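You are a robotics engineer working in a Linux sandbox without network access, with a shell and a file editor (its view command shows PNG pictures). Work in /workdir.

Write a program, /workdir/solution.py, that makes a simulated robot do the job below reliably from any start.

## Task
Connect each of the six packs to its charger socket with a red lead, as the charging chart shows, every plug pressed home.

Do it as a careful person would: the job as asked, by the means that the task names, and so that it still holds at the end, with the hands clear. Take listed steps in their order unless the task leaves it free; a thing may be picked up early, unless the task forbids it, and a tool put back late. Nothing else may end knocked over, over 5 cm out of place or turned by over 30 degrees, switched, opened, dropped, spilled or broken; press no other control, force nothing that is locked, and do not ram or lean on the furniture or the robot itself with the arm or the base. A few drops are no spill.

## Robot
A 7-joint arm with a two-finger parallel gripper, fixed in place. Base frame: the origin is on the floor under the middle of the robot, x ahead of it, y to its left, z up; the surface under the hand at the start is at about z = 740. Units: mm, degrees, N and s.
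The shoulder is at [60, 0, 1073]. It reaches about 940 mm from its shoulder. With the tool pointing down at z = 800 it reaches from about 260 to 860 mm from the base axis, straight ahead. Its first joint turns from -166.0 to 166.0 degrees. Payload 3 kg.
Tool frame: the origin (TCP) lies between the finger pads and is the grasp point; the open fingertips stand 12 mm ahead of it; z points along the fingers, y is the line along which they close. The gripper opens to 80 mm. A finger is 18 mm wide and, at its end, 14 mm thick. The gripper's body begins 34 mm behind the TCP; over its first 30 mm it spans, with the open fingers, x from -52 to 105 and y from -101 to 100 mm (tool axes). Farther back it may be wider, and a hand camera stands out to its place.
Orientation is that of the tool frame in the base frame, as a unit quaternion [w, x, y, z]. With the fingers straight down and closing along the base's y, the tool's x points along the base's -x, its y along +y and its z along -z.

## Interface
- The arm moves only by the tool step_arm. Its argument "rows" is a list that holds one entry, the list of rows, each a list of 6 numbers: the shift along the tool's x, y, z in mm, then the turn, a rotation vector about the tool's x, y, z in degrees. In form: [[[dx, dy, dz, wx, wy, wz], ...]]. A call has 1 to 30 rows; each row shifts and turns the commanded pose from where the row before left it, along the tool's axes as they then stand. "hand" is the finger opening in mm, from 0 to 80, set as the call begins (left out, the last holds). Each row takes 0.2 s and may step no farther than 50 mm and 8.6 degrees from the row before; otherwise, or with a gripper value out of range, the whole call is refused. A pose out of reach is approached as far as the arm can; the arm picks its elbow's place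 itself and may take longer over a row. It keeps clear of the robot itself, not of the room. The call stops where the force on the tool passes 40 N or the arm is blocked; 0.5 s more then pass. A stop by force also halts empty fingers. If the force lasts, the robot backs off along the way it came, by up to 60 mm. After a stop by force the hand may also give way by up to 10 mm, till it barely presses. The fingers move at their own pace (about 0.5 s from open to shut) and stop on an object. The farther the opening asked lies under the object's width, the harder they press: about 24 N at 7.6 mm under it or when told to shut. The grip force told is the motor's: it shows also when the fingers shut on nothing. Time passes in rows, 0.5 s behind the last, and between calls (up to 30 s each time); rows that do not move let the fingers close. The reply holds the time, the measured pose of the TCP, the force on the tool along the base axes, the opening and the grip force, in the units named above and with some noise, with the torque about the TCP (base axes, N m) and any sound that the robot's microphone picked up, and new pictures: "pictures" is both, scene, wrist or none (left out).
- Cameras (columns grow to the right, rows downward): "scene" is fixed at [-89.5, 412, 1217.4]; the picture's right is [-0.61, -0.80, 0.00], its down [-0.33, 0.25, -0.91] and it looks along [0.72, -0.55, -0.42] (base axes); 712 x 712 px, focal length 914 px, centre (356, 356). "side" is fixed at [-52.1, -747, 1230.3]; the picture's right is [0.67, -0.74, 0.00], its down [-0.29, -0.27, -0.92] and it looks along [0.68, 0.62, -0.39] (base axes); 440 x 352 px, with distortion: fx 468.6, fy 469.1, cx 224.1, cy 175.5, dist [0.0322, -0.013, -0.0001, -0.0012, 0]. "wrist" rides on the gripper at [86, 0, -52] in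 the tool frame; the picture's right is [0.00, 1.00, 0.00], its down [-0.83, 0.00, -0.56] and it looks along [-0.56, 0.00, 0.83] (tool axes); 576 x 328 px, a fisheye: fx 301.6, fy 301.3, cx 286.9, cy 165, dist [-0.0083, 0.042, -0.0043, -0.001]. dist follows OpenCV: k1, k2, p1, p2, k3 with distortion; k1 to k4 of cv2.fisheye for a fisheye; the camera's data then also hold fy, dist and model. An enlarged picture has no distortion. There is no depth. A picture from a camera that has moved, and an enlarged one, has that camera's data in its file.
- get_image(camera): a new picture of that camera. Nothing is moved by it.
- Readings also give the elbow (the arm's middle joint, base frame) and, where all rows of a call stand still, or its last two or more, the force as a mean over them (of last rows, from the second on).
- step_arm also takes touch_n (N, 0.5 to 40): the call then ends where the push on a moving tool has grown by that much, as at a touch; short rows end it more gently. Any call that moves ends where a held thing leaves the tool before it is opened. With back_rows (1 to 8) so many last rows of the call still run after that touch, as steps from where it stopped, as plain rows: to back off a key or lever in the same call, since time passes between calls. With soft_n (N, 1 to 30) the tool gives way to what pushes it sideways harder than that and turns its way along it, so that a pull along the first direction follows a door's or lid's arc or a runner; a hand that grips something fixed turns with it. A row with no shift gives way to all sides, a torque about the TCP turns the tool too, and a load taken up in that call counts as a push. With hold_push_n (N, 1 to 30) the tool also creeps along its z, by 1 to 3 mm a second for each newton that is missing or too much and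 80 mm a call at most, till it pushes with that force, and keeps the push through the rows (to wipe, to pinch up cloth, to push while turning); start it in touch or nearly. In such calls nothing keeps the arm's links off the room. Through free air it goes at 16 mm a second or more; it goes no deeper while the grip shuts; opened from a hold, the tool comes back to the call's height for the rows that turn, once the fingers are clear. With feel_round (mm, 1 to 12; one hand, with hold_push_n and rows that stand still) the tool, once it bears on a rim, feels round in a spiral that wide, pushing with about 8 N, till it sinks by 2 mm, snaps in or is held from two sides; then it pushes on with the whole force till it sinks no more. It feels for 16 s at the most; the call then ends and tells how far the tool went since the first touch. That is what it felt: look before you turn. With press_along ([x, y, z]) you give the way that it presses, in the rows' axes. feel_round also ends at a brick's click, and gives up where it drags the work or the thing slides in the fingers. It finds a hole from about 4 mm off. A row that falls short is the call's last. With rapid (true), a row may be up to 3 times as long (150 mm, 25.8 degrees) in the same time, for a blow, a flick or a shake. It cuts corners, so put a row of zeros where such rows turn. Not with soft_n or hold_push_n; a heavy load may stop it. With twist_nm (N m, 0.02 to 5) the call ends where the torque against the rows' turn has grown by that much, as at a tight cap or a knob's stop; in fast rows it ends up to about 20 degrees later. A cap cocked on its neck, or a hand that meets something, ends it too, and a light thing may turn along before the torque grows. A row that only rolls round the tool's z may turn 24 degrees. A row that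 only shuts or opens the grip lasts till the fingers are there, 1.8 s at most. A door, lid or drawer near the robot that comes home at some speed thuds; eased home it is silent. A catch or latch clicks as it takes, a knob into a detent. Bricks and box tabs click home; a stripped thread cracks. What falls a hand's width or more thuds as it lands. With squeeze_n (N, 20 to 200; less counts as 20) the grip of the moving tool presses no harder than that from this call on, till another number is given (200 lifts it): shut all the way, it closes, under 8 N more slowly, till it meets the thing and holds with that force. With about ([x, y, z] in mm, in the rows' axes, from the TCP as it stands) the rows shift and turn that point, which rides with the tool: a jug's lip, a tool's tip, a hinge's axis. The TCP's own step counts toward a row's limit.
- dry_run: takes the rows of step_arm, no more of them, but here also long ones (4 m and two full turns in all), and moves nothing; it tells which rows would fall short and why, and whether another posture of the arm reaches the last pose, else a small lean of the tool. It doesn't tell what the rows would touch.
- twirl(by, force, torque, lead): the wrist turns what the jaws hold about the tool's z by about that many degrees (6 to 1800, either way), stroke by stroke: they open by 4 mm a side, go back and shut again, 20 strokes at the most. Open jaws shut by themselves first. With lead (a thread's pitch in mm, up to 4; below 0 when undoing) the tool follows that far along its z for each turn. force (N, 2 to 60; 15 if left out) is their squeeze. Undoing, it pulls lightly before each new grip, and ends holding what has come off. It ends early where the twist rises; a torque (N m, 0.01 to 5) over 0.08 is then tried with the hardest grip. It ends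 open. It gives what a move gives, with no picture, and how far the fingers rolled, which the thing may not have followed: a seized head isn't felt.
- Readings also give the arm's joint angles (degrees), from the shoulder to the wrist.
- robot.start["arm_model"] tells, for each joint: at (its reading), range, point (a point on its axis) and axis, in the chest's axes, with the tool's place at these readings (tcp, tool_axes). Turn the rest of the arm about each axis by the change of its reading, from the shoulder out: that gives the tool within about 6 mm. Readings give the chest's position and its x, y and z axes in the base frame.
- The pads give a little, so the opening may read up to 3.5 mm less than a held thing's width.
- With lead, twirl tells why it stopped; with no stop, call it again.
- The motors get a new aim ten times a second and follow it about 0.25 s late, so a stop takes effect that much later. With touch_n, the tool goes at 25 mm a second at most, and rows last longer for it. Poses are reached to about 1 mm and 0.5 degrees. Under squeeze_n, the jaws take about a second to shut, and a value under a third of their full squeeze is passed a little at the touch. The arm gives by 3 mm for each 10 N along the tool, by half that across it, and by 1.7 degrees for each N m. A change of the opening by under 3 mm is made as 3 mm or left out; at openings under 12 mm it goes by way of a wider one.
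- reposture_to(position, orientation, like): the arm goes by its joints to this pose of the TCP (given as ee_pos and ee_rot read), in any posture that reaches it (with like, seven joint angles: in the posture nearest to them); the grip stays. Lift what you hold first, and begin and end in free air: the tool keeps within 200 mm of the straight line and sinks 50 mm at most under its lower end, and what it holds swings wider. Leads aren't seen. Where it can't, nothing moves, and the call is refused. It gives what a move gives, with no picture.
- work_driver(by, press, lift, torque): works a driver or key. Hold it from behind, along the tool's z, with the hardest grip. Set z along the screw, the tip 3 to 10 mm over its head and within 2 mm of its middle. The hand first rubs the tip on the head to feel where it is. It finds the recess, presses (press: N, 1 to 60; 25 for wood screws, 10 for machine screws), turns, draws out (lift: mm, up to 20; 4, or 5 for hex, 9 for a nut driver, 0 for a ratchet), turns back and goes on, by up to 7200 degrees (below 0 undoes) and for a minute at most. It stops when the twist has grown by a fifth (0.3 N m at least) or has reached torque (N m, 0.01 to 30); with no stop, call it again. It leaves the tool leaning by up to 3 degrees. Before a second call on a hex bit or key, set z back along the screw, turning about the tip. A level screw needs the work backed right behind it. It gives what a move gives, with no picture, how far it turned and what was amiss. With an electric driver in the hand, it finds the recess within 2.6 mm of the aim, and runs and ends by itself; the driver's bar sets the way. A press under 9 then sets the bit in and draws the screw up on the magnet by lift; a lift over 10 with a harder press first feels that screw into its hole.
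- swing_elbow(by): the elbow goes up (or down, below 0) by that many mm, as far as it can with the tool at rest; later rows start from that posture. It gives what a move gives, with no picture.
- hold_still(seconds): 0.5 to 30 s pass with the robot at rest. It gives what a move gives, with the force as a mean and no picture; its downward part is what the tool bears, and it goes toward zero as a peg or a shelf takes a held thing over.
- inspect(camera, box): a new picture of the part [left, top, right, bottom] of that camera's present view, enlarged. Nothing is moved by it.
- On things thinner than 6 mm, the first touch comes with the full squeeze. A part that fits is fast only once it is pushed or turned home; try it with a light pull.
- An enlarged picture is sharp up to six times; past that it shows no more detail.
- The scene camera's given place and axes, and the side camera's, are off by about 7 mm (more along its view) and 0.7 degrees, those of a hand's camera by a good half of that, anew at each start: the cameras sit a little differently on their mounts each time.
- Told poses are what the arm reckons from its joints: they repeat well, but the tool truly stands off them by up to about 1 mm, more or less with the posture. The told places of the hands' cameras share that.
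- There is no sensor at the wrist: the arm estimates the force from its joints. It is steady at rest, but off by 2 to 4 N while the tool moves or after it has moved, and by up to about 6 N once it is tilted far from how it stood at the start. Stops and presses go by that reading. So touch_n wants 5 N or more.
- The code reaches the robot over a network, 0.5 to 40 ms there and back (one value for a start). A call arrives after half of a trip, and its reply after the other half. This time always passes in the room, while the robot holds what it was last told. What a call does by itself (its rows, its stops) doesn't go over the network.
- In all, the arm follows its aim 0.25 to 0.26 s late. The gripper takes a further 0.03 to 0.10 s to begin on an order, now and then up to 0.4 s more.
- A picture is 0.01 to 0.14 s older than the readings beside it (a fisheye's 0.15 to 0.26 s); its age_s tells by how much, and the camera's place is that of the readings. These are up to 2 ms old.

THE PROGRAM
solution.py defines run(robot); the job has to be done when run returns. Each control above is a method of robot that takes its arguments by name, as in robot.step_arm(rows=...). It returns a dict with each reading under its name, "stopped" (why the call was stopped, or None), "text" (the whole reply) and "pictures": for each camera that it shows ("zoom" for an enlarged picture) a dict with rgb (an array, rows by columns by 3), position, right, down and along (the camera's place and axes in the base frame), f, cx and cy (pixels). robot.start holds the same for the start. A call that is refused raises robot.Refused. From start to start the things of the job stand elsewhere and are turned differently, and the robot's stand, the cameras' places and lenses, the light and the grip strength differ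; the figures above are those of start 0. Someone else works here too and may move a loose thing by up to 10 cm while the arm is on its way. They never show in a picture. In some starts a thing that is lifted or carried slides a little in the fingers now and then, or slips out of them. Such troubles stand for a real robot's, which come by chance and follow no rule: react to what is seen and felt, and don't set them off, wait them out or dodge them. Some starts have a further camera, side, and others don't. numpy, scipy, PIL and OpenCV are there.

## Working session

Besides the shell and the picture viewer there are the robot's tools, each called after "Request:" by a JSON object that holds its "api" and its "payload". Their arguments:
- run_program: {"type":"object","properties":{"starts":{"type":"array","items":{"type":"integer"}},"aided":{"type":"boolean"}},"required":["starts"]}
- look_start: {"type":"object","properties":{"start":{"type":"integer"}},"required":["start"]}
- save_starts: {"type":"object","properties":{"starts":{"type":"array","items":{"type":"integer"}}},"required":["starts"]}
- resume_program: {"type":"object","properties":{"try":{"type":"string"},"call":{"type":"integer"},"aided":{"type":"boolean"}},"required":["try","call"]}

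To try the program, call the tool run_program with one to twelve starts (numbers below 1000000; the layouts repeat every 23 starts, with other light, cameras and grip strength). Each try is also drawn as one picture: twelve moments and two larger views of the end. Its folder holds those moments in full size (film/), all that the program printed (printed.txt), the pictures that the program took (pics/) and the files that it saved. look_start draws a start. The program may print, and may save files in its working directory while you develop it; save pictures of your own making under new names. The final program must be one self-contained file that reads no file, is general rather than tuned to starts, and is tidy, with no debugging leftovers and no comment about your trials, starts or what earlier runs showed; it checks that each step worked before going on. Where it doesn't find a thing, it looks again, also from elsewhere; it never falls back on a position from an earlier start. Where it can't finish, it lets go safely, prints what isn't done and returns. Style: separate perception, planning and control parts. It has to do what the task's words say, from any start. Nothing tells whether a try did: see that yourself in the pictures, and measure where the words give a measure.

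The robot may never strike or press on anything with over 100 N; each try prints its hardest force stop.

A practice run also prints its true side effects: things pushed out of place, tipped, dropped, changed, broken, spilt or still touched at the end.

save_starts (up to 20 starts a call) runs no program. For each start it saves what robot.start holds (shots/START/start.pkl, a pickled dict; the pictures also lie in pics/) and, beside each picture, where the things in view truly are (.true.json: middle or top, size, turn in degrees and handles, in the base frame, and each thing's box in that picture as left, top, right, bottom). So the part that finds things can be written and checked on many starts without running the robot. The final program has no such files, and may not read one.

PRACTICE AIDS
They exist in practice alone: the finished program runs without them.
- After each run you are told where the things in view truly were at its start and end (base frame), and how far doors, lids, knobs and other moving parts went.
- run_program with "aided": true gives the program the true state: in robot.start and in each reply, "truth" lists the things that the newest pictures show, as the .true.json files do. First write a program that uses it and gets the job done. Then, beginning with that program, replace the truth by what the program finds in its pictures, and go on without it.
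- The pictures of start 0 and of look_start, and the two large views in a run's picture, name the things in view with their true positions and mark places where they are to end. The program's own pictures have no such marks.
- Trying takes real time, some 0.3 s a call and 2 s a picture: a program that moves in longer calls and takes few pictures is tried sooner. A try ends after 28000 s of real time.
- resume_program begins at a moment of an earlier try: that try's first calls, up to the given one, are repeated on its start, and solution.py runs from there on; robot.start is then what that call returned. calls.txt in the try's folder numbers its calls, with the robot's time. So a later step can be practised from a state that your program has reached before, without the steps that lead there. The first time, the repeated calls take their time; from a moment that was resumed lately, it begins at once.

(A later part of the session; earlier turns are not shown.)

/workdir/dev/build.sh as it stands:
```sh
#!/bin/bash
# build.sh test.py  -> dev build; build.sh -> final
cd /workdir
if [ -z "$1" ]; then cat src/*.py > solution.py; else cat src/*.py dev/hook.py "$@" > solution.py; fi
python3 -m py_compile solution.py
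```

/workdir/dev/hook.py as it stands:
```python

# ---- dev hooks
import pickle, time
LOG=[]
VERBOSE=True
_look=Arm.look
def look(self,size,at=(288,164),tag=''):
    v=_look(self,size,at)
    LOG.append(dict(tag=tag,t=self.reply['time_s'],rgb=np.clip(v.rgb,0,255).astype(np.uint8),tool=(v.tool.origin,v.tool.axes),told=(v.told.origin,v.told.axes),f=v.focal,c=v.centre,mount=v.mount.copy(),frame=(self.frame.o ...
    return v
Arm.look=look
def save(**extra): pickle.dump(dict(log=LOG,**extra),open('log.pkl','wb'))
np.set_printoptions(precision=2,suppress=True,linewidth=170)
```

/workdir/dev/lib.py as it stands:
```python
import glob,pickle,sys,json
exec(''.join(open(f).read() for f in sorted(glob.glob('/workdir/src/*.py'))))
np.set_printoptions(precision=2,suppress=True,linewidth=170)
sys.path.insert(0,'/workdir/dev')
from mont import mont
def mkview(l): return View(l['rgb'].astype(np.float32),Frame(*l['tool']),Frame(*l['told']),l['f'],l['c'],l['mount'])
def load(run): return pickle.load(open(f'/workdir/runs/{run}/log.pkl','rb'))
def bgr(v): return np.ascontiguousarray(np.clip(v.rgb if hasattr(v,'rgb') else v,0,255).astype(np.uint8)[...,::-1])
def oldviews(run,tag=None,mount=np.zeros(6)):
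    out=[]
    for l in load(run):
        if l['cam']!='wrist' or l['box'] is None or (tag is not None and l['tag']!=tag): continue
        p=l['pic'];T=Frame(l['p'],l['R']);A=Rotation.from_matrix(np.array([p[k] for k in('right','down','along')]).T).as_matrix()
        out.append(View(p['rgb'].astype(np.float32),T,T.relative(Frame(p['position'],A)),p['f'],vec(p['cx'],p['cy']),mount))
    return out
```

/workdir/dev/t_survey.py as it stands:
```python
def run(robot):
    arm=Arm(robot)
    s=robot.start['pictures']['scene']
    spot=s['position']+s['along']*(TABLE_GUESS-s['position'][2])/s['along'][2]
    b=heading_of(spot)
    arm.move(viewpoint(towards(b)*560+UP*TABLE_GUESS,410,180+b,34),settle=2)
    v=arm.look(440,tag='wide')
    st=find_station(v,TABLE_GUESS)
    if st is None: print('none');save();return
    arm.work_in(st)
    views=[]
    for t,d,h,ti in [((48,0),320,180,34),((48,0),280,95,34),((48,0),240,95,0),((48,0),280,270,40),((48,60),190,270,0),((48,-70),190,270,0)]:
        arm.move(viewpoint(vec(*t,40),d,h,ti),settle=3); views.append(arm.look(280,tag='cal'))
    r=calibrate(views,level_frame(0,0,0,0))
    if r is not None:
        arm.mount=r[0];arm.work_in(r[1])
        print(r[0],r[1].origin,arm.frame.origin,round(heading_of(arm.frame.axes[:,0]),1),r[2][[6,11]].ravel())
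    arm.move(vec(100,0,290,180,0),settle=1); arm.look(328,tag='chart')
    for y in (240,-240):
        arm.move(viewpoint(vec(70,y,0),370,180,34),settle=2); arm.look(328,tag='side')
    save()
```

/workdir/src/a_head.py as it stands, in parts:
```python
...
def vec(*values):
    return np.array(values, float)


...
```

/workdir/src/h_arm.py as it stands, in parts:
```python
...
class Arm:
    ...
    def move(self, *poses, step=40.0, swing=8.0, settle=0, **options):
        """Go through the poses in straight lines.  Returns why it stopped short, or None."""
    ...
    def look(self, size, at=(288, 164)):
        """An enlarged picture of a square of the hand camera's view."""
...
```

```bash
cd /workdir && cat src/a_head.py src/b_view.py src/c_station.py src/h_arm.py
```

```text
"""Connect six battery packs to their charger sockets, as the charging chart shows.

The plugs lie flat and the sockets face up.  So each plug is gripped across its
width, swivelled upright in the fingers against the front of a pack, measured in
the hand and pressed into its socket.

Lengths are in mm and angles in degrees.  After the survey everything is told in
the station frame: origin on the table under the middle of the row of pack
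sockets, x towards the charger, y to the left, z up.  A tool pose is a position,
a heading (the way the tool's x, and so its camera, points) and a tilt (by which
the fingers point towards the heading).
"""
import itertools
from dataclasses import dataclass

import cv2
import numpy as np
from scipy import ndimage
from scipy.optimize import least_squares, linear_sum_assignment
from scipy.spatial.transform import Rotation

# ---------------------------------------------------------------------------
# Shapes of the things and of the hand
# ---------------------------------------------------------------------------

TABLE_GUESS = 740.0
PITCH = 50.0
ROW_GAP = 97.2
PACK_TOP = 33.0
CHARGER_TOP = 51.0
PACK_FRONT = -17.0
SOCKET_RIM = (16.1, 8.8)

CAMERA_AT = np.array([86.0, 0.0, -52.0])
CAMERA_ALONG = np.array([-0.562, 0.0, 0.827])
CAMERA_TILT = 34.0
UP = np.array([0.0, 0.0, 1.0])


class Trouble(Exception):
    """A step did not work."""


# ---------------------------------------------------------------------------
# Geometry
# ---------------------------------------------------------------------------

def vec(*values):
    return np.array(values, float)


def unit(v):
    return v / (np.linalg.norm(v, axis=-1, keepdims=True) + 1e-12)


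def turn(rotvec):
    return Rotation.from_rotvec(rotvec, degrees=True).as_matrix()


def towards(heading):
    return vec(np.cos(np.radians(heading)), np.sin(np.radians(heading)), 0)


def heading_of(v):
    return float(np.degrees(np.arctan2(v[1], v[0])))


def nearest_turn(angle, to):
    """The angle, give or take whole turns, that lies nearest to another."""
    return angle + 360 * round((to - angle) / 360)


def tool_axes(heading, tilt):
    return turn([0, 0, heading]) @ np.diag([1.0, -1.0, -1.0]) @ turn([0, tilt, 0])


@dataclass
class Frame:
    """A place and three axes (the columns of a matrix)."""
    origin: np.ndarray
    axes: np.ndarray

    def outward(self, points):
        return np.asarray(points, float) @ self.axes.T + self.origin

    def inward(self, points):
        return (np.asarray(points, float) - self.origin) @ self.axes

    def carry(self, inner):
        return Frame(self.outward(inner.origin), self.axes @ inner.axes)

    def relative(self, outer):
        return Frame(self.inward(outer.origin), self.axes.T @ outer.axes)


def level_frame(x, y, z, heading):
    return Frame(vec(x, y, z), turn([0, 0, heading]))


def nominal_sockets():
    """The six pack sockets and the six charger sockets, each row from the left."""
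    return np.array([[x, (2.5 - k) * PITCH, z]
                     for x, z in ((0, PACK_TOP), (ROW_GAP, CHARGER_TOP)) for k in range(6)])


# ---------------------------------------------------------------------------
# Perception: pictures
# ---------------------------------------------------------------------------

@dataclass
class View:
    """An enlarged picture of the hand camera, with the tool's pose as it was taken."""
    rgb: np.ndarray
    tool: Frame
    told: Frame
    focal: float
    centre: np.ndarray
    mount: np.ndarray

    def camera(self, mount=None):
        """The camera's pose, put right by the measured error of its mount."""
        mount = self.mount if mount is None else mount
        return self.tool.carry(Frame(self.told.origin + mount[:3], turn(mount[3:]) @ self.told.axes))

    def project(self, points, mount=None):
        local = self.camera(mount).inward(points)
        return local[..., :2] / np.maximum(local[..., 2:], 1.0) * self.focal + self.centre

    def rays(self, pixels):
        flat = (np.asarray(pixels, float) - self.centre) / self.focal
        return np.concatenate([flat, np.ones_like(flat[..., :1])], -1) @ self.camera().axes.T

    def at_height(self, pixels, z):
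        eye, rays = self.camera().origin, self.rays(pixels)
        return eye + rays * (z - eye[2]) / np.minimum(rays[..., 2:], -1e-3)

    def shows(self, pixels, margin=0):
        size = np.array(self.rgb.shape[1::-1])
        return ((pixels >= margin) & (pixels <= size - 1 - margin)).all(-1)

    def colours(self, points):
        return sample(self.rgb, self.project(points))


def sample(image, pixels):
    """The image's values at pixel positions of any shape; zero outside it."""
    flat = np.asarray(pixels, np.float32).reshape(-1, 2)
    padded = np.zeros((-(-len(flat) // 1024) * 1024, 2), np.float32)
    padded[:len(flat)] = flat
    values = cv2.remap(image, padded.reshape(-1, 1024, 2), None, cv2.INTER_LINEAR)
    return values.reshape((-1,) + image.shape[2:])[:len(flat)].reshape(
        np.shape(pixels)[:-1] + image.shape[2:])


def ramp(values, low, high):
    return np.clip((values - low) / (high - low), 0, 1)


def white_balance(rgb):
    """Gains that make the table, which fills most of an overview, grey."""
    pixels = rgb.reshape(-1, 3).astype(np.float32)
    top = pixels.max(1)
    grey = pixels[(top > 70) & (top < 245) & (top - pixels.min(1) < 0.25 * top)]
    if len(grey) < 1000:
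        return np.ones(3, np.float32)
    return np.median(grey.mean(1, keepdims=True) / grey, axis=0).astype(np.float32)


def hue_saturation(rgb):
    hsv = cv2.cvtColor(np.asarray(rgb, np.float32).reshape(-1, 1, 3), cv2.COLOR_RGB2HSV)
    hsv = hsv.reshape(np.shape(rgb))
    return (hsv[..., 0] + 60) % 360 - 60, hsv[..., 1] * hsv[..., 2] / (hsv[..., 2] + 8)


def yellowness(rgb):
    hue, saturation = hue_saturation(rgb)
    return (ramp(hue, 20, 29) * ramp(hue, 58, 50) * ramp(saturation, 0.25, 0.5)).astype(np.float32)


def redness(rgb):
    hue, saturation = hue_saturation(rgb)
    return (ramp(hue, -25, -15) * ramp(hue, 22, 15) * ramp(saturation, 0.25, 0.5)).astype(np.float32)


def blobs(mask, least):
    """The pixels (column, row) of each connected part of a mask."""
    labels, _ = ndimage.label(mask)
    found = []
    for number, window in enumerate(ndimage.find_objects(labels), 1):
        rows, columns = np.nonzero(labels[window] == number)
        if len(rows) >= least:
            found.append(np.stack([columns + window[1].start, rows + window[0].start], 1).astype(float))
    return found


# ---------------------------------------------------------------------------
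# Perception: the sockets
# ---------------------------------------------------------------------------

def find_station(view, table):
    """The station's frame, from the two rows of yellow socket frames; None if not in view."""
    marks = np.array([part.mean(0) for part in blobs(yellowness(view.rgb) > 0.4, 25)])
    if len(marks) < 8:
        return None
    on_packs = view.at_height(marks, table + PACK_TOP)[:, :2]
    on_charger = view.at_height(marks, table + CHARGER_TOP)[:, :2]
    sockets = nominal_sockets()
    best, best_score = None, 7.0
    for a, b in itertools.permutations(on_charger, 2):
        span = np.linalg.norm(a - b)
        steps = round(span / PITCH)
        heading = heading_of(a - b) - 90
        if not 2 <= steps <= 5 or abs(span / steps - PITCH) > 3 or towards(heading)[:2] @ unit(a + b) < 0:
            continue
        axes = turn([0, 0, heading])
        for first in range(6, 12 - steps):
            middle = axes @ (sockets[first] + sockets[first + steps]) / 2
            frame = Frame(vec(*((a + b) / 2 - middle[:2]), table), axes)
            expected = frame.outward(sockets)[:, None, :2]
            misses = np.r_[np.linalg.norm(expected[:6] - on_packs, axis=2).min(1),
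                           np.linalg.norm(expected[6:] - on_charger, axis=2).min(1)]
            score = np.clip(1 - (misses / 12) ** 2, 0, 1).sum()
            if score > best_score:
                best, best_score = frame, score
    return best


def measure_socket(view, place, axes, reach):
    """The pixel of a socket's middle, from the edges of its rim; None if they are not clear."""
    grid = np.arange(-140, 141) / 10
    points = place + grid[:, None, None] * axes[:, 0] + grid[None, :, None] * axes[:, 1]
    if not view.shows(view.project(points[::280, ::280])).all():
        return None
    colours = view.colours(points)
    warm = colours[..., 0] - colours[..., 2]
    profiles = warm[:, abs(grid) < 2.5].mean(1), warm[abs(grid) < 5].mean(0)
    middle = []
    for profile, size in zip(profiles, SOCKET_RIM):
        slope = ndimage.gaussian_filter1d(profile, 3, order=1)
        apart = round(size * 5)
        shifts = np.nonzero(abs(grid) <= reach)[0]
        centre = shifts[np.argmax(np.minimum(-slope[shifts - apart], slope[shifts + apart]))]
        edges = []
        for side in (-1, 1):
            window = slice(centre + side * apart - 10, centre + side * apart + 11)
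            weight = np.clip(side * slope[window], 0, None) ** 2
            if weight.max() < 1:
                return None
            edges.append(weight @ grid[window] / weight.sum())
        if abs(edges[1] - edges[0] - size) > 0.7:
            return None
        middle.append(np.mean(edges))
    return view.project(place + axes[:, :2] @ middle)


def calibrate(views, station):
    """Fit the station's frame, the rows' places in it and the error of the camera's mount."""
    def unpack(x):
        frame = station.carry(level_frame(*x[6:10]))
        sockets = nominal_sockets()
        middle = sockets[6:].mean(0)
        sockets[6:] = level_frame(*(middle + x[10:13]), x[13]).outward(sockets[6:] - middle)
        return x[:6], frame, sockets

    def misses(x, seen):
        mount, frame, sockets = unpack(x)
        places = frame.outward(sockets)
        out = [x[:3] / 30, x[3:6] / 3, x[10:14] / 3]
        for view, numbers, pixels in seen:
            distance = np.linalg.norm(places[numbers] - view.camera().origin, axis=1, keepdims=True)
            out.append(((view.project(places[numbers], mount) - pixels) * distance / view.focal).ravel())
        return np.concatenate(out)

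    x = np.r_[views[0].mount, np.zeros(8)]
    for reach in (4.5, 4.5, 3, 1.5):
        mount, frame, sockets = unpack(x)
        seen = []
        for view in views:
            view.mount = mount
            found = {k: measure_socket(view, place, frame.axes, reach)
                     for k, place in enumerate(frame.outward(sockets))}
            numbers = [k for k in found if found[k] is not None]
            if numbers:
                seen.append((view, numbers, np.array([found[k] for k in numbers])))
        if not seen:
            return None
        fit = least_squares(misses, x, args=(seen,), loss="soft_l1", f_scale=0.3)
        x = fit.x
    if sum(len(numbers) >= 3 for _, numbers, _ in seen) < len(views) - 1 or np.median(abs(fit.fun)) > 0.5:
        return None
    return unpack(x)


# ---------------------------------------------------------------------------
# Control: the arm
# ---------------------------------------------------------------------------

class Arm:
    """Moves the tool through poses (x, y, z, heading, tilt) of the working frame."""

    def __init__(self, robot):
        self.robot = robot
        self.frame = level_frame(0, 0, 0, 0)
        self.mount = np.zeros(6)
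        self.gains = None
        self.sounds = []
        self.reply = robot.start
        self.aim = self.tool

    @property
    def tool(self):
        w, x, y, z = self.reply["ee_rot"]
        return self.frame.relative(Frame(vec(*self.reply["ee_pos"]), Rotation.from_quat([x, y, z, w]).as_matrix()))

    @property
    def pose(self):
        """The commanded pose; its heading counts the turns of the wrist."""
        joints = self.reply["joint angles"]
        wound = 180 + joints[0] + joints[2] - joints[6] - heading_of(self.frame.axes[:, 0])
        heading = nearest_turn(heading_of(self.aim.axes[:, 1]) + 90, wound)
        fingers = self.aim.axes[:, 2]
        return vec(*self.aim.origin, heading, np.degrees(np.arctan2(fingers @ towards(heading), -fingers[2])))

    @property
    def force(self):
        return vec(*self.reply["force"]) @ self.frame.axes

    @property
    def opening(self):
        return self.reply["grip_width"]

    def work_in(self, frame):
        """Make a frame, told in the present working frame, the working frame."""
        self.aim = frame.relative(self.aim)
        self.frame = self.frame.carry(frame)

    def _send(self, rows, end, **options):
        self.reply = self.robot.step_arm(rows=[rows], **options)
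        self.sounds += str(self.reply.get("heard") or "").replace(",", " ").split()
        stopped = self.reply["stopped"]
        self.aim = self.tool if stopped or "hold_push_n" in options or "soft_n" in options else end
        return stopped

    def move(self, *poses, step=40.0, swing=8.0, settle=0, **options):
        """Go through the poses in straight lines.  Returns why it stopped short, or None."""
        frames, here = [self.aim], self.pose
        for pose in poses:
            change = pose - here
            count = int(max(np.linalg.norm(change[:3]) / step, np.linalg.norm(change[3:]) / swing)) + 1
            for part in np.arange(1, count + 1) / count:
                between = here + part * change
                frames.append(Frame(between[:3], tool_axes(*between[3:])))
            here = pose
        frames += frames[-1:] * settle
        rows = []
        for before, after in zip(frames, frames[1:]):
            change = before.relative(after)
            rows.append([*change.origin.tolist(), *Rotation.from_matrix(change.axes).as_rotvec(degrees=True).tolist()])
        for first in range(0, len(rows), 30):
            part = rows[first:first + 30]
            stopped = self._send(part, frames[first + len(part)], **options)
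            if stopped:
                return stopped
        return None

    def stay(self, rows=1, **options):
        return self._send([[0.0] * 6] * rows, self.aim, **options)

    def look(self, size, at=(288, 164)):
        """An enlarged picture of a square of the hand camera's view."""
        half = size // 2
        box = [at[0] - half, at[1] - half, at[0] + half, at[1] + half]
        picture = self.robot.inspect(camera="wrist", box=box)["pictures"]["zoom"]
        if self.gains is None:
            self.gains = white_balance(picture["rgb"])
        axes = Rotation.from_matrix(np.array([picture[key] for key in ("right", "down", "along")]).T).as_matrix()
        told = self.tool.relative(self.frame.relative(Frame(vec(*picture["position"]), axes)))
        return View(picture["rgb"].astype(np.float32) * self.gains, self.tool, told,
                    picture["f"], vec(picture["cx"], picture["cy"]), self.mount)


def viewpoint(target, distance, heading, tilt):
    """The pose from which the hand camera looks at a point."""
    return vec(*(target - tool_axes(heading, tilt) @ (CAMERA_AT + distance * CAMERA_ALONG)), heading, tilt)
```

```bash
cd /workdir && dev/build.sh dev/t_survey.py && echo ok
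```

```text
ok
```

Request:
{"api": "run_program", "payload": {"starts": [0,1,3,10]}}

```text
start 0: the program crashed; ended at 3 s after 2 calls; force stops 0; side effects: none; picture: runs/012_start0/film.png
truly, at the start (base frame, mm): charging lead middle [659.0, 33.0, 754.0]; yellow plug middle [756.0, 3.0, 745.0], turned -104.0 degrees; yellow plug middle [556.0, 52.0, 745.0], turned -104.0 degrees; charging lead middle [640.0, 85.0, 743.0]; yellow plug middle [741.0, 65.0, 745.0], turned -101.0 degrees; yellow plug middle [539.0, 105.0, 745.0], turned -101.0 degrees; charging lead middle [550.0, 155.0, 743.0]; yellow plug middle [652.0, 168.0, 745.0], turned -83.0 degrees; yellow plug middle [447.0, 143.0, 745.0], turned -83.0 degrees; charging lead middle [697.0, -328.0, 744.0]; yellow plug middle [799.0, -318.0, 745.0], turned -85.0 degrees; yellow plug middle [594.0, -335.0, 745.0], turned -85.0 degrees; charging lead middle [562.0, -371.0, 743.0]; yellow plug middle [660.0, -405.0, 745.0], turned -109.0 degrees; yellow plug middle [465.0, -336.0, 745.0], turned -109.0 degrees; charging lead middle [629.0, -461.0, 743.0]
truly, at the end (base frame, mm): charging lead middle [659.0, 33.0, 754.0]; yellow plug middle [756.0, 3.0, 745.0], turned -104.0 degrees; yellow plug middle [556.0, 52.0, 745.0], turned -104.0 degrees; charging lead middle [640.0, 85.0, 743.0]; yellow plug middle [741.0, 65.0, 745.0], turned -101.0 degrees; yellow plug middle [539.0, 105.0, 745.0], turned -101.0 degrees; charging lead middle [550.0, 155.0, 743.0]; yellow plug middle [652.0, 168.0, 745.0], turned -83.0 degrees; yellow plug middle [447.0, 143.0, 745.0], turned -83.0 degrees; charging lead middle [697.0, -328.0, 744.0]; yellow plug middle [799.0, -318.0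, 745.0], turned -85.0 degrees; yellow plug middle [594.0, -335.0, 745.0], turned -85.0 degrees; charging lead middle [562.0, -371.0, 743.0]; yellow plug middle [660.0, -405.0, 745.0], turned -109.0 degrees; yellow plug middle [465.0, -336.0, 745.0], turned -109.0 degrees; charging lead middle [629.0, -461.0, 743.0]
Traceback (most recent call last):
  File "solution.py", line 405, in run
    v=arm.look(440,tag='wide')
  File "solution.py", line 393, in look
    v=_look(self,size,at)
  File "solution.py", line 373, in look
    picture = self.robot.inspect(camera="wrist", box=box)["pictures"]["zoom"]
              ~~~~~~~~~~~~~~~~~~^^^^^^^^^^^^^^^^^^^^^^^^^
Refused: -56 is not a number from 0 to 328

start 1: the program crashed; ended at 3 s after 2 calls; force stops 0; side effects: none; picture: runs/012_start1/film.png
truly, at the start (base frame, mm): charging lead middle [560.0, 74.0, 748.0]; yellow plug middle [661.0, 59.0, 745.0], turned -98.0 degrees; yellow plug middle [457.0, 88.0, 745.0], turned -98.0 degrees; charging lead middle [622.0, 97.0, 743.0]; yellow plug middle [725.0, 107.0, 745.0], turned -85.0 degrees; yellow plug middle [520.0, 88.0, 745.0], turned -85.0 degrees; charging lead middle [629.0, 34.0, 757.0]; yellow plug middle [736.0, 63.0, 745.0], turned -83.0 degrees; yellow plug middle [531.0, 39.0, 745.0], turned -83.0 degrees; charging lead middle [551.0, -383.0, 751.0]; yellow plug middle [653.0, -363.0, 745.0], turned -99.0 degrees; yellow plug middle [438.0, -370.0, 747.0], turned -85.0 degrees; charging lead middle [616.0, -382.0, 743.0]; yellow plug middle [718.0, -392.0, 745.0], turned -95.0 degrees; yellow plug middle [513.0, -370.0, 745.0], turned -98.0 degrees; charging lead middle [574.0, -443.0, 743.0]
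truly, at the end (base frame, mm): charging lead middle [560.0, 74.0, 748.0]; yellow plug middle [661.0, 59.0, 745.0], turned -98.0 degrees; yellow plug middle [457.0, 88.0, 745.0], turned -98.0 degrees; charging lead middle [622.0, 97.0, 743.0]; yellow plug middle [725.0, 107.0, 745.0], turned -85.0 degrees; yellow plug middle [520.0, 88.0, 745.0], turned -85.0 degrees; charging lead middle [629.0, 34.0, 757.0]; yellow plug middle [736.0, 63.0, 745.0], turned -83.0 degrees; yellow plug middle [531.0, 39.0, 745.0], turned -83.0 degrees; charging lead middle [551.0, -383.0, 751.0]; yellow plug middle [653.0, -363.0, 745.0], turned -99.0 degrees; yellow plug middle [438.0, -370.0, 747.0], turned -85.0 degrees; charging lead middle [616.0, -382.0, 743.0]; yellow plug middle [718.0, -392.0, 745.0], turned -95.0 degrees; yellow plug middle [513.0, -370.0, 745.0], turned -98.0 degrees; charging lead middle [574.0, -443.0, 743.0]
Traceback (most recent call last):
  File "solution.py", line 405, in run
    v=arm.look(440,tag='wide')
  File "solution.py", line 393, in look
    v=_look(self,size,at)
  File "solution.py", line 373, in look
    picture = self.robot.inspect(camera="wrist", box=box)["pictures"]["zoom"]
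              ~~~~~~~~~~~~~~~~~~^^^^^^^^^^^^^^^^^^^^^^^^^
Refused: -56 is not a number from 0 to 328

start 3: the program crashed; ended at 4 s after 2 calls; force stops 0; side effects: none; picture: runs/012_start3/film.png
truly, at the start (base frame, mm): charging lead middle [692.0, 113.0, 743.0]; yellow plug middle [581.0, 140.0, 745.0], turned -120.0 degrees; charging lead middle [669.0, 202.0, 743.0]; yellow plug middle [772.0, 202.0, 745.0], turned -90.0 degrees; yellow plug middle [566.0, 202.0, 745.0], turned -90.0 degrees; charging lead middle [713.0, 289.0, 743.0]; yellow plug middle [815.0, 301.0, 745.0], turned -84.0 degrees; yellow plug middle [610.0, 278.0, 745.0], turned -84.0 degrees; charging lead middle [598.0, -237.0, 746.0]; yellow plug middle [696.0, -254.0, 745.0], turned -105.0 degrees; yellow plug middle [496.0, -201.0, 745.0], turned -105.0 degrees; charging lead middle [658.0, -258.0, 743.0]; yellow plug middle [761.0, -268.0, 745.0], turned -96.0 degrees; yellow plug middle [556.0, -248.0, 745.0], turned -96.0 degrees; charging lead middle [689.0, -319.0, 743.0]; yellow plug middle [792.0, -321.0, 745.0], turned -91.0 degrees
truly, at the end (base frame, mm): charging lead middle [692.0, 113.0, 743.0]; yellow plug middle [762.0, 37.0, 745.0], turned -123.0 degrees; yellow plug middle [581.0, 140.0, 745.0], turned -120.0 degrees; charging lead middle [669.0, 202.0, 743.0]; yellow plug middle [772.0, 202.0, 745.0], turned -90.0 degrees; yellow plug middle [566.0, 202.0, 745.0], turned -90.0 degrees; charging lead middle [713.0, 289.0, 743.0]; yellow plug middle [815.0, 301.0, 745.0], turned -84.0 degrees; yellow plug middle [610.0, 278.0, 745.0], turned -84.0 degrees; charging lead middle [598.0, -237.0, 746.0]; yellow plug middle [696.0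, -254.0, 745.0], turned -105.0 degrees; yellow plug middle [496.0, -201.0, 745.0], turned -105.0 degrees; charging lead middle [658.0, -258.0, 743.0]; yellow plug middle [761.0, -268.0, 745.0], turned -96.0 degrees; yellow plug middle [556.0, -248.0, 745.0], turned -96.0 degrees; charging lead middle [689.0, -319.0, 743.0]
Traceback (most recent call last):
  File "solution.py", line 405, in run
    v=arm.look(440,tag='wide')
  File "solution.py", line 393, in look
    v=_look(self,size,at)
  File "solution.py", line 373, in look
    picture = self.robot.inspect(camera="wrist", box=box)["pictures"]["zoom"]
              ~~~~~~~~~~~~~~~~~~^^^^^^^^^^^^^^^^^^^^^^^^^
Refused: -56 is not a number from 0 to 328

start 10: the program crashed; ended at 3 s after 2 calls; force stops 0; side effects: none; picture: runs/012_start10/film.png
truly, at the start (base frame, mm): charging lead middle [380.0, 454.0, 746.0]; yellow plug middle [457.0, 522.0, 745.0], turned -48.0 degrees; yellow plug middle [304.0, 384.0, 745.0], turned -48.0 degrees; charging lead middle [457.0, 507.0, 750.0]; yellow plug middle [537.0, 565.0, 745.0], turned -46.0 degrees; yellow plug middle [388.0, 423.0, 745.0], turned -46.0 degrees; charging lead middle [338.0, 563.0, 743.0]; yellow plug middle [392.0, 651.0, 745.0], turned -31.0 degrees; yellow plug middle [285.0, 475.0, 745.0], turned -31.0 degrees; charging lead middle [738.0, 259.0, 744.0]; yellow plug middle [820.0, 328.0, 745.0], turned -49.0 degrees; yellow plug middle [664.0, 194.0, 745.0], turned -49.0 degrees; charging lead middle [743.0, 197.0, 743.0]; yellow plug middle [819.0, 266.0, 745.0], turned -47.0 degrees; yellow plug middle [667.0, 127.0, 745.0], turned -47.0 degrees; charging lead middle [687.0, 111.0, 747.0]
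truly, at the end (base frame, mm): charging lead middle [380.0, 454.0, 746.0]; yellow plug middle [457.0, 522.0, 745.0], turned -48.0 degrees; yellow plug middle [304.0, 384.0, 745.0], turned -48.0 degrees; charging lead middle [457.0, 507.0, 750.0]; yellow plug middle [537.0, 565.0, 745.0], turned -46.0 degrees; yellow plug middle [388.0, 423.0, 745.0], turned -46.0 degrees; charging lead middle [338.0, 563.0, 743.0]; yellow plug middle [392.0, 651.0, 745.0], turned -31.0 degrees; yellow plug middle [285.0, 475.0, 745.0], turned -31.0 degrees; charging lead middle [738.0, 259.0, 744.0]; yellow plug middle [820.0, 328.0, 745.0], turned -49.0 degrees; yellow plug middle [664.0, 194.0, 745.0], turned -49.0 degrees; charging lead middle [743.0, 197.0, 743.0]; yellow plug middle [819.0, 266.0, 745.0], turned -47.0 degrees; yellow plug middle [667.0, 127.0, 745.0], turned -47.0 degrees; charging lead middle [687.0, 111.0, 747.0]
Traceback (most recent call last):
  File "solution.py", line 405, in run
    v=arm.look(440,tag='wide')
  File "solution.py", line 393, in look
    v=_look(self,size,at)
  File "solution.py", line 373, in look
    picture = self.robot.inspect(camera="wrist", box=box)["pictures"]["zoom"]
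              ~~~~~~~~~~~~~~~~~~^^^^^^^^^^^^^^^^^^^^^^^^^
Refused: -56 is not a number from 0 to 328
```

```bash
cd /workdir && python3 - <<'E'
s=open('src/h_arm.py').read()
s=s.replace("box = [at[0] - half, at[1] - half, at[0] + half, at[1] + half]","box = [max(at[0] - half, 0), max(at[1] - half, 0), min(at[0] + half, 576), min(at[1] + half, 328)]")
open('src/h_arm.py','w').write(s)
E
dev/build.sh dev/t_survey.py && echo ok
```

```text
ok
```

Request:
{"api": "run_program", "payload": {"starts": [1]}}

```text
start 1: the program ran to its end; ended at 31 s after 20 calls; force stops 0; side effects: none; picture: runs/013_start1/film.png
truly, at the start (base frame, mm): charging lead middle [560.0, 74.0, 748.0]; yellow plug middle [661.0, 59.0, 745.0], turned -98.0 degrees; yellow plug middle [457.0, 88.0, 745.0], turned -98.0 degrees; charging lead middle [622.0, 97.0, 743.0]; yellow plug middle [725.0, 107.0, 745.0], turned -85.0 degrees; yellow plug middle [520.0, 88.0, 745.0], turned -85.0 degrees; charging lead middle [629.0, 34.0, 757.0]; yellow plug middle [736.0, 63.0, 745.0], turned -83.0 degrees; yellow plug middle [531.0, 39.0, 745.0], turned -83.0 degrees; charging lead middle [551.0, -383.0, 751.0]; yellow plug middle [653.0, -363.0, 745.0], turned -99.0 degrees; yellow plug middle [438.0, -370.0, 747.0], turned -85.0 degrees; charging lead middle [616.0, -382.0, 743.0]; yellow plug middle [718.0, -392.0, 745.0], turned -95.0 degrees; yellow plug middle [513.0, -370.0, 745.0], turned -98.0 degrees; charging lead middle [574.0, -443.0, 743.0]
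truly, at the end (base frame, mm): charging lead middle [560.0, 74.0, 748.0]; yellow plug middle [661.0, 59.0, 745.0], turned -98.0 degrees; yellow plug middle [457.0, 88.0, 745.0], turned -98.0 degrees; charging lead middle [622.0, 97.0, 743.0]; yellow plug middle [725.0, 107.0, 745.0], turned -85.0 degrees; yellow plug middle [520.0, 88.0, 745.0], turned -85.0 degrees; charging lead middle [629.0, 34.0, 757.0]; yellow plug middle [736.0, 63.0, 745.0], turned -83.0 degrees; yellow plug middle [531.0, 39.0, 745.0], turned -83.0 degrees; charging lead middle [551.0, -383.0, 751.0]; yellow plug middle [653.0, -363.0, 745.0], turned -99.0 degrees; yellow plug middle [438.0, -370.0, 747.0], turned -85.0 degrees; charging lead middle [616.0, -382.0, 743.0]; yellow plug middle [718.0, -392.0, 745.0], turned -95.0 degrees; yellow plug middle [513.0, -370.0, 745.0], turned -98.0 degrees; charging lead middle [574.0, -443.0, 743.0]
[ 0.43 -4.97  2.57  0.39 -0.33 -0.18] [-4.12 -6.77  0.5 ] [ 519.15 -144.09  740.5 ] 0.1 [  97.26  124.94   51.01   97.39 -125.06   51.01]
```

```bash
cd /workdir && cat dev/mont.py; cat > /tmp/a.py <<'E'
exec(open('/workdir/dev/lib.py').read())
L=load(sys.argv[1])['log']
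ims=[cv2.resize(bgr(l['rgb']),(576,int(576*l['rgb'].shape[0]/l['rgb'].shape[1]))) for l in L]
print([(l['tag'],l['rgb'].shape,round(l['f'])) for l in L])
H=576
ims=[np.pad(i,((0,H-i.shape[0]),(0,0),(0,0))) for i in ims]
sel=[0,1,2,7,8,9]
cv2.imwrite('/workdir/v/a.png',np.vstack([np.hstack([ims[k] for k in sel[:3]]),np.hstack([ims[k] for k in sel[3:]])]))
E
python3 /tmp/a.py 013_start1
```

```text
import sys,cv2,numpy as np
def mont(files,out,cols=3,W=576):
    ims=[]
    for f in files:
        im=cv2.imread(f) if isinstance(f,str) else f
        s=W/im.shape[1]
        im=cv2.resize(im,None,fx=s,fy=s,interpolation=cv2.INTER_AREA if s<1 else cv2.INTER_CUBIC)
        if isinstance(f,str): cv2.putText(im,f.split('/')[-1][:-4],(3,14),0,.5,(0,0,255),1)
        ims.append(im)
    rows=[]
    for i in range(0,len(ims),cols):
        r=ims[i:i+cols];H=max(x.shape[0] for x in r)
        c=np.zeros((H,W*cols,3),np.uint8)
        for j,x in enumerate(r): c[:x.shape[0],j*W:j*W+x.shape[1]]=x[:,:W]
        rows.append(c)
    cv2.imwrite(out,np.vstack(rows))
if __name__=='__main__':
    mont(sys.argv[4:],sys.argv[1],int(sys.argv[2]),int(sys.argv[3]))
[('wide', (576, 576, 3), 288), ('cal', (576, 576, 3), 530), ('cal', (576, 576, 3), 530), ('cal', (576, 576, 3), 530), ('cal', (576, 576, 3), 530), ('cal', (576, 576, 3), 530), ('cal', (576, 576, 3), 530), ('chart', (576, 576, 3), 425), ('side', (576, 576, 3), 425), ('side', (576, 576, 3), 425)]
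```

View /workdir/v/a.png

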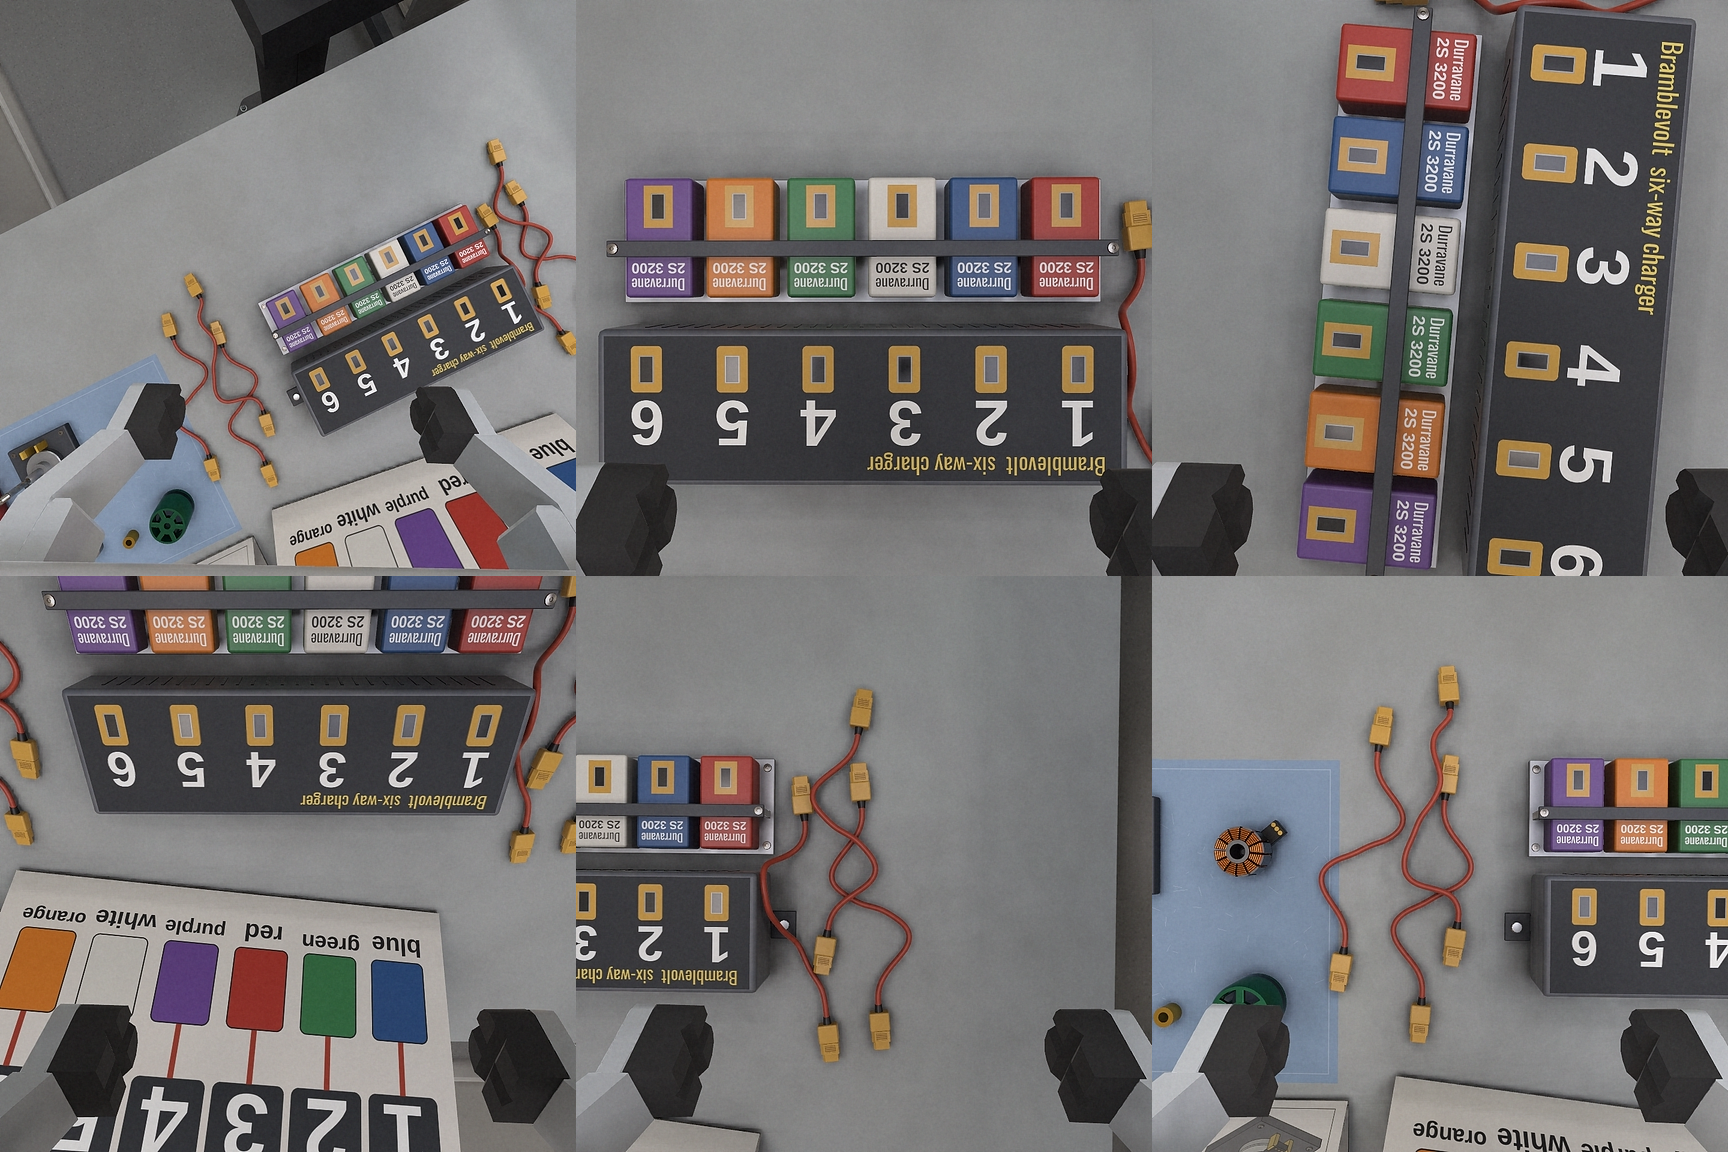

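```bash
cd /workdir && python3 - <<'E'
s=open('dev/t_survey.py').read()
s=s.replace("arm.move(vec(100,0,290,180,0),settle=1); arm.look(328,tag='chart')","arm.move(vec(90,0,300,180,-14),settle=1); arm.look(440,tag='chart')")
open('dev/t_survey.py','w').write(s)
E
dev/build.sh dev/t_survey.py && echo ok
```

```text
ok
```

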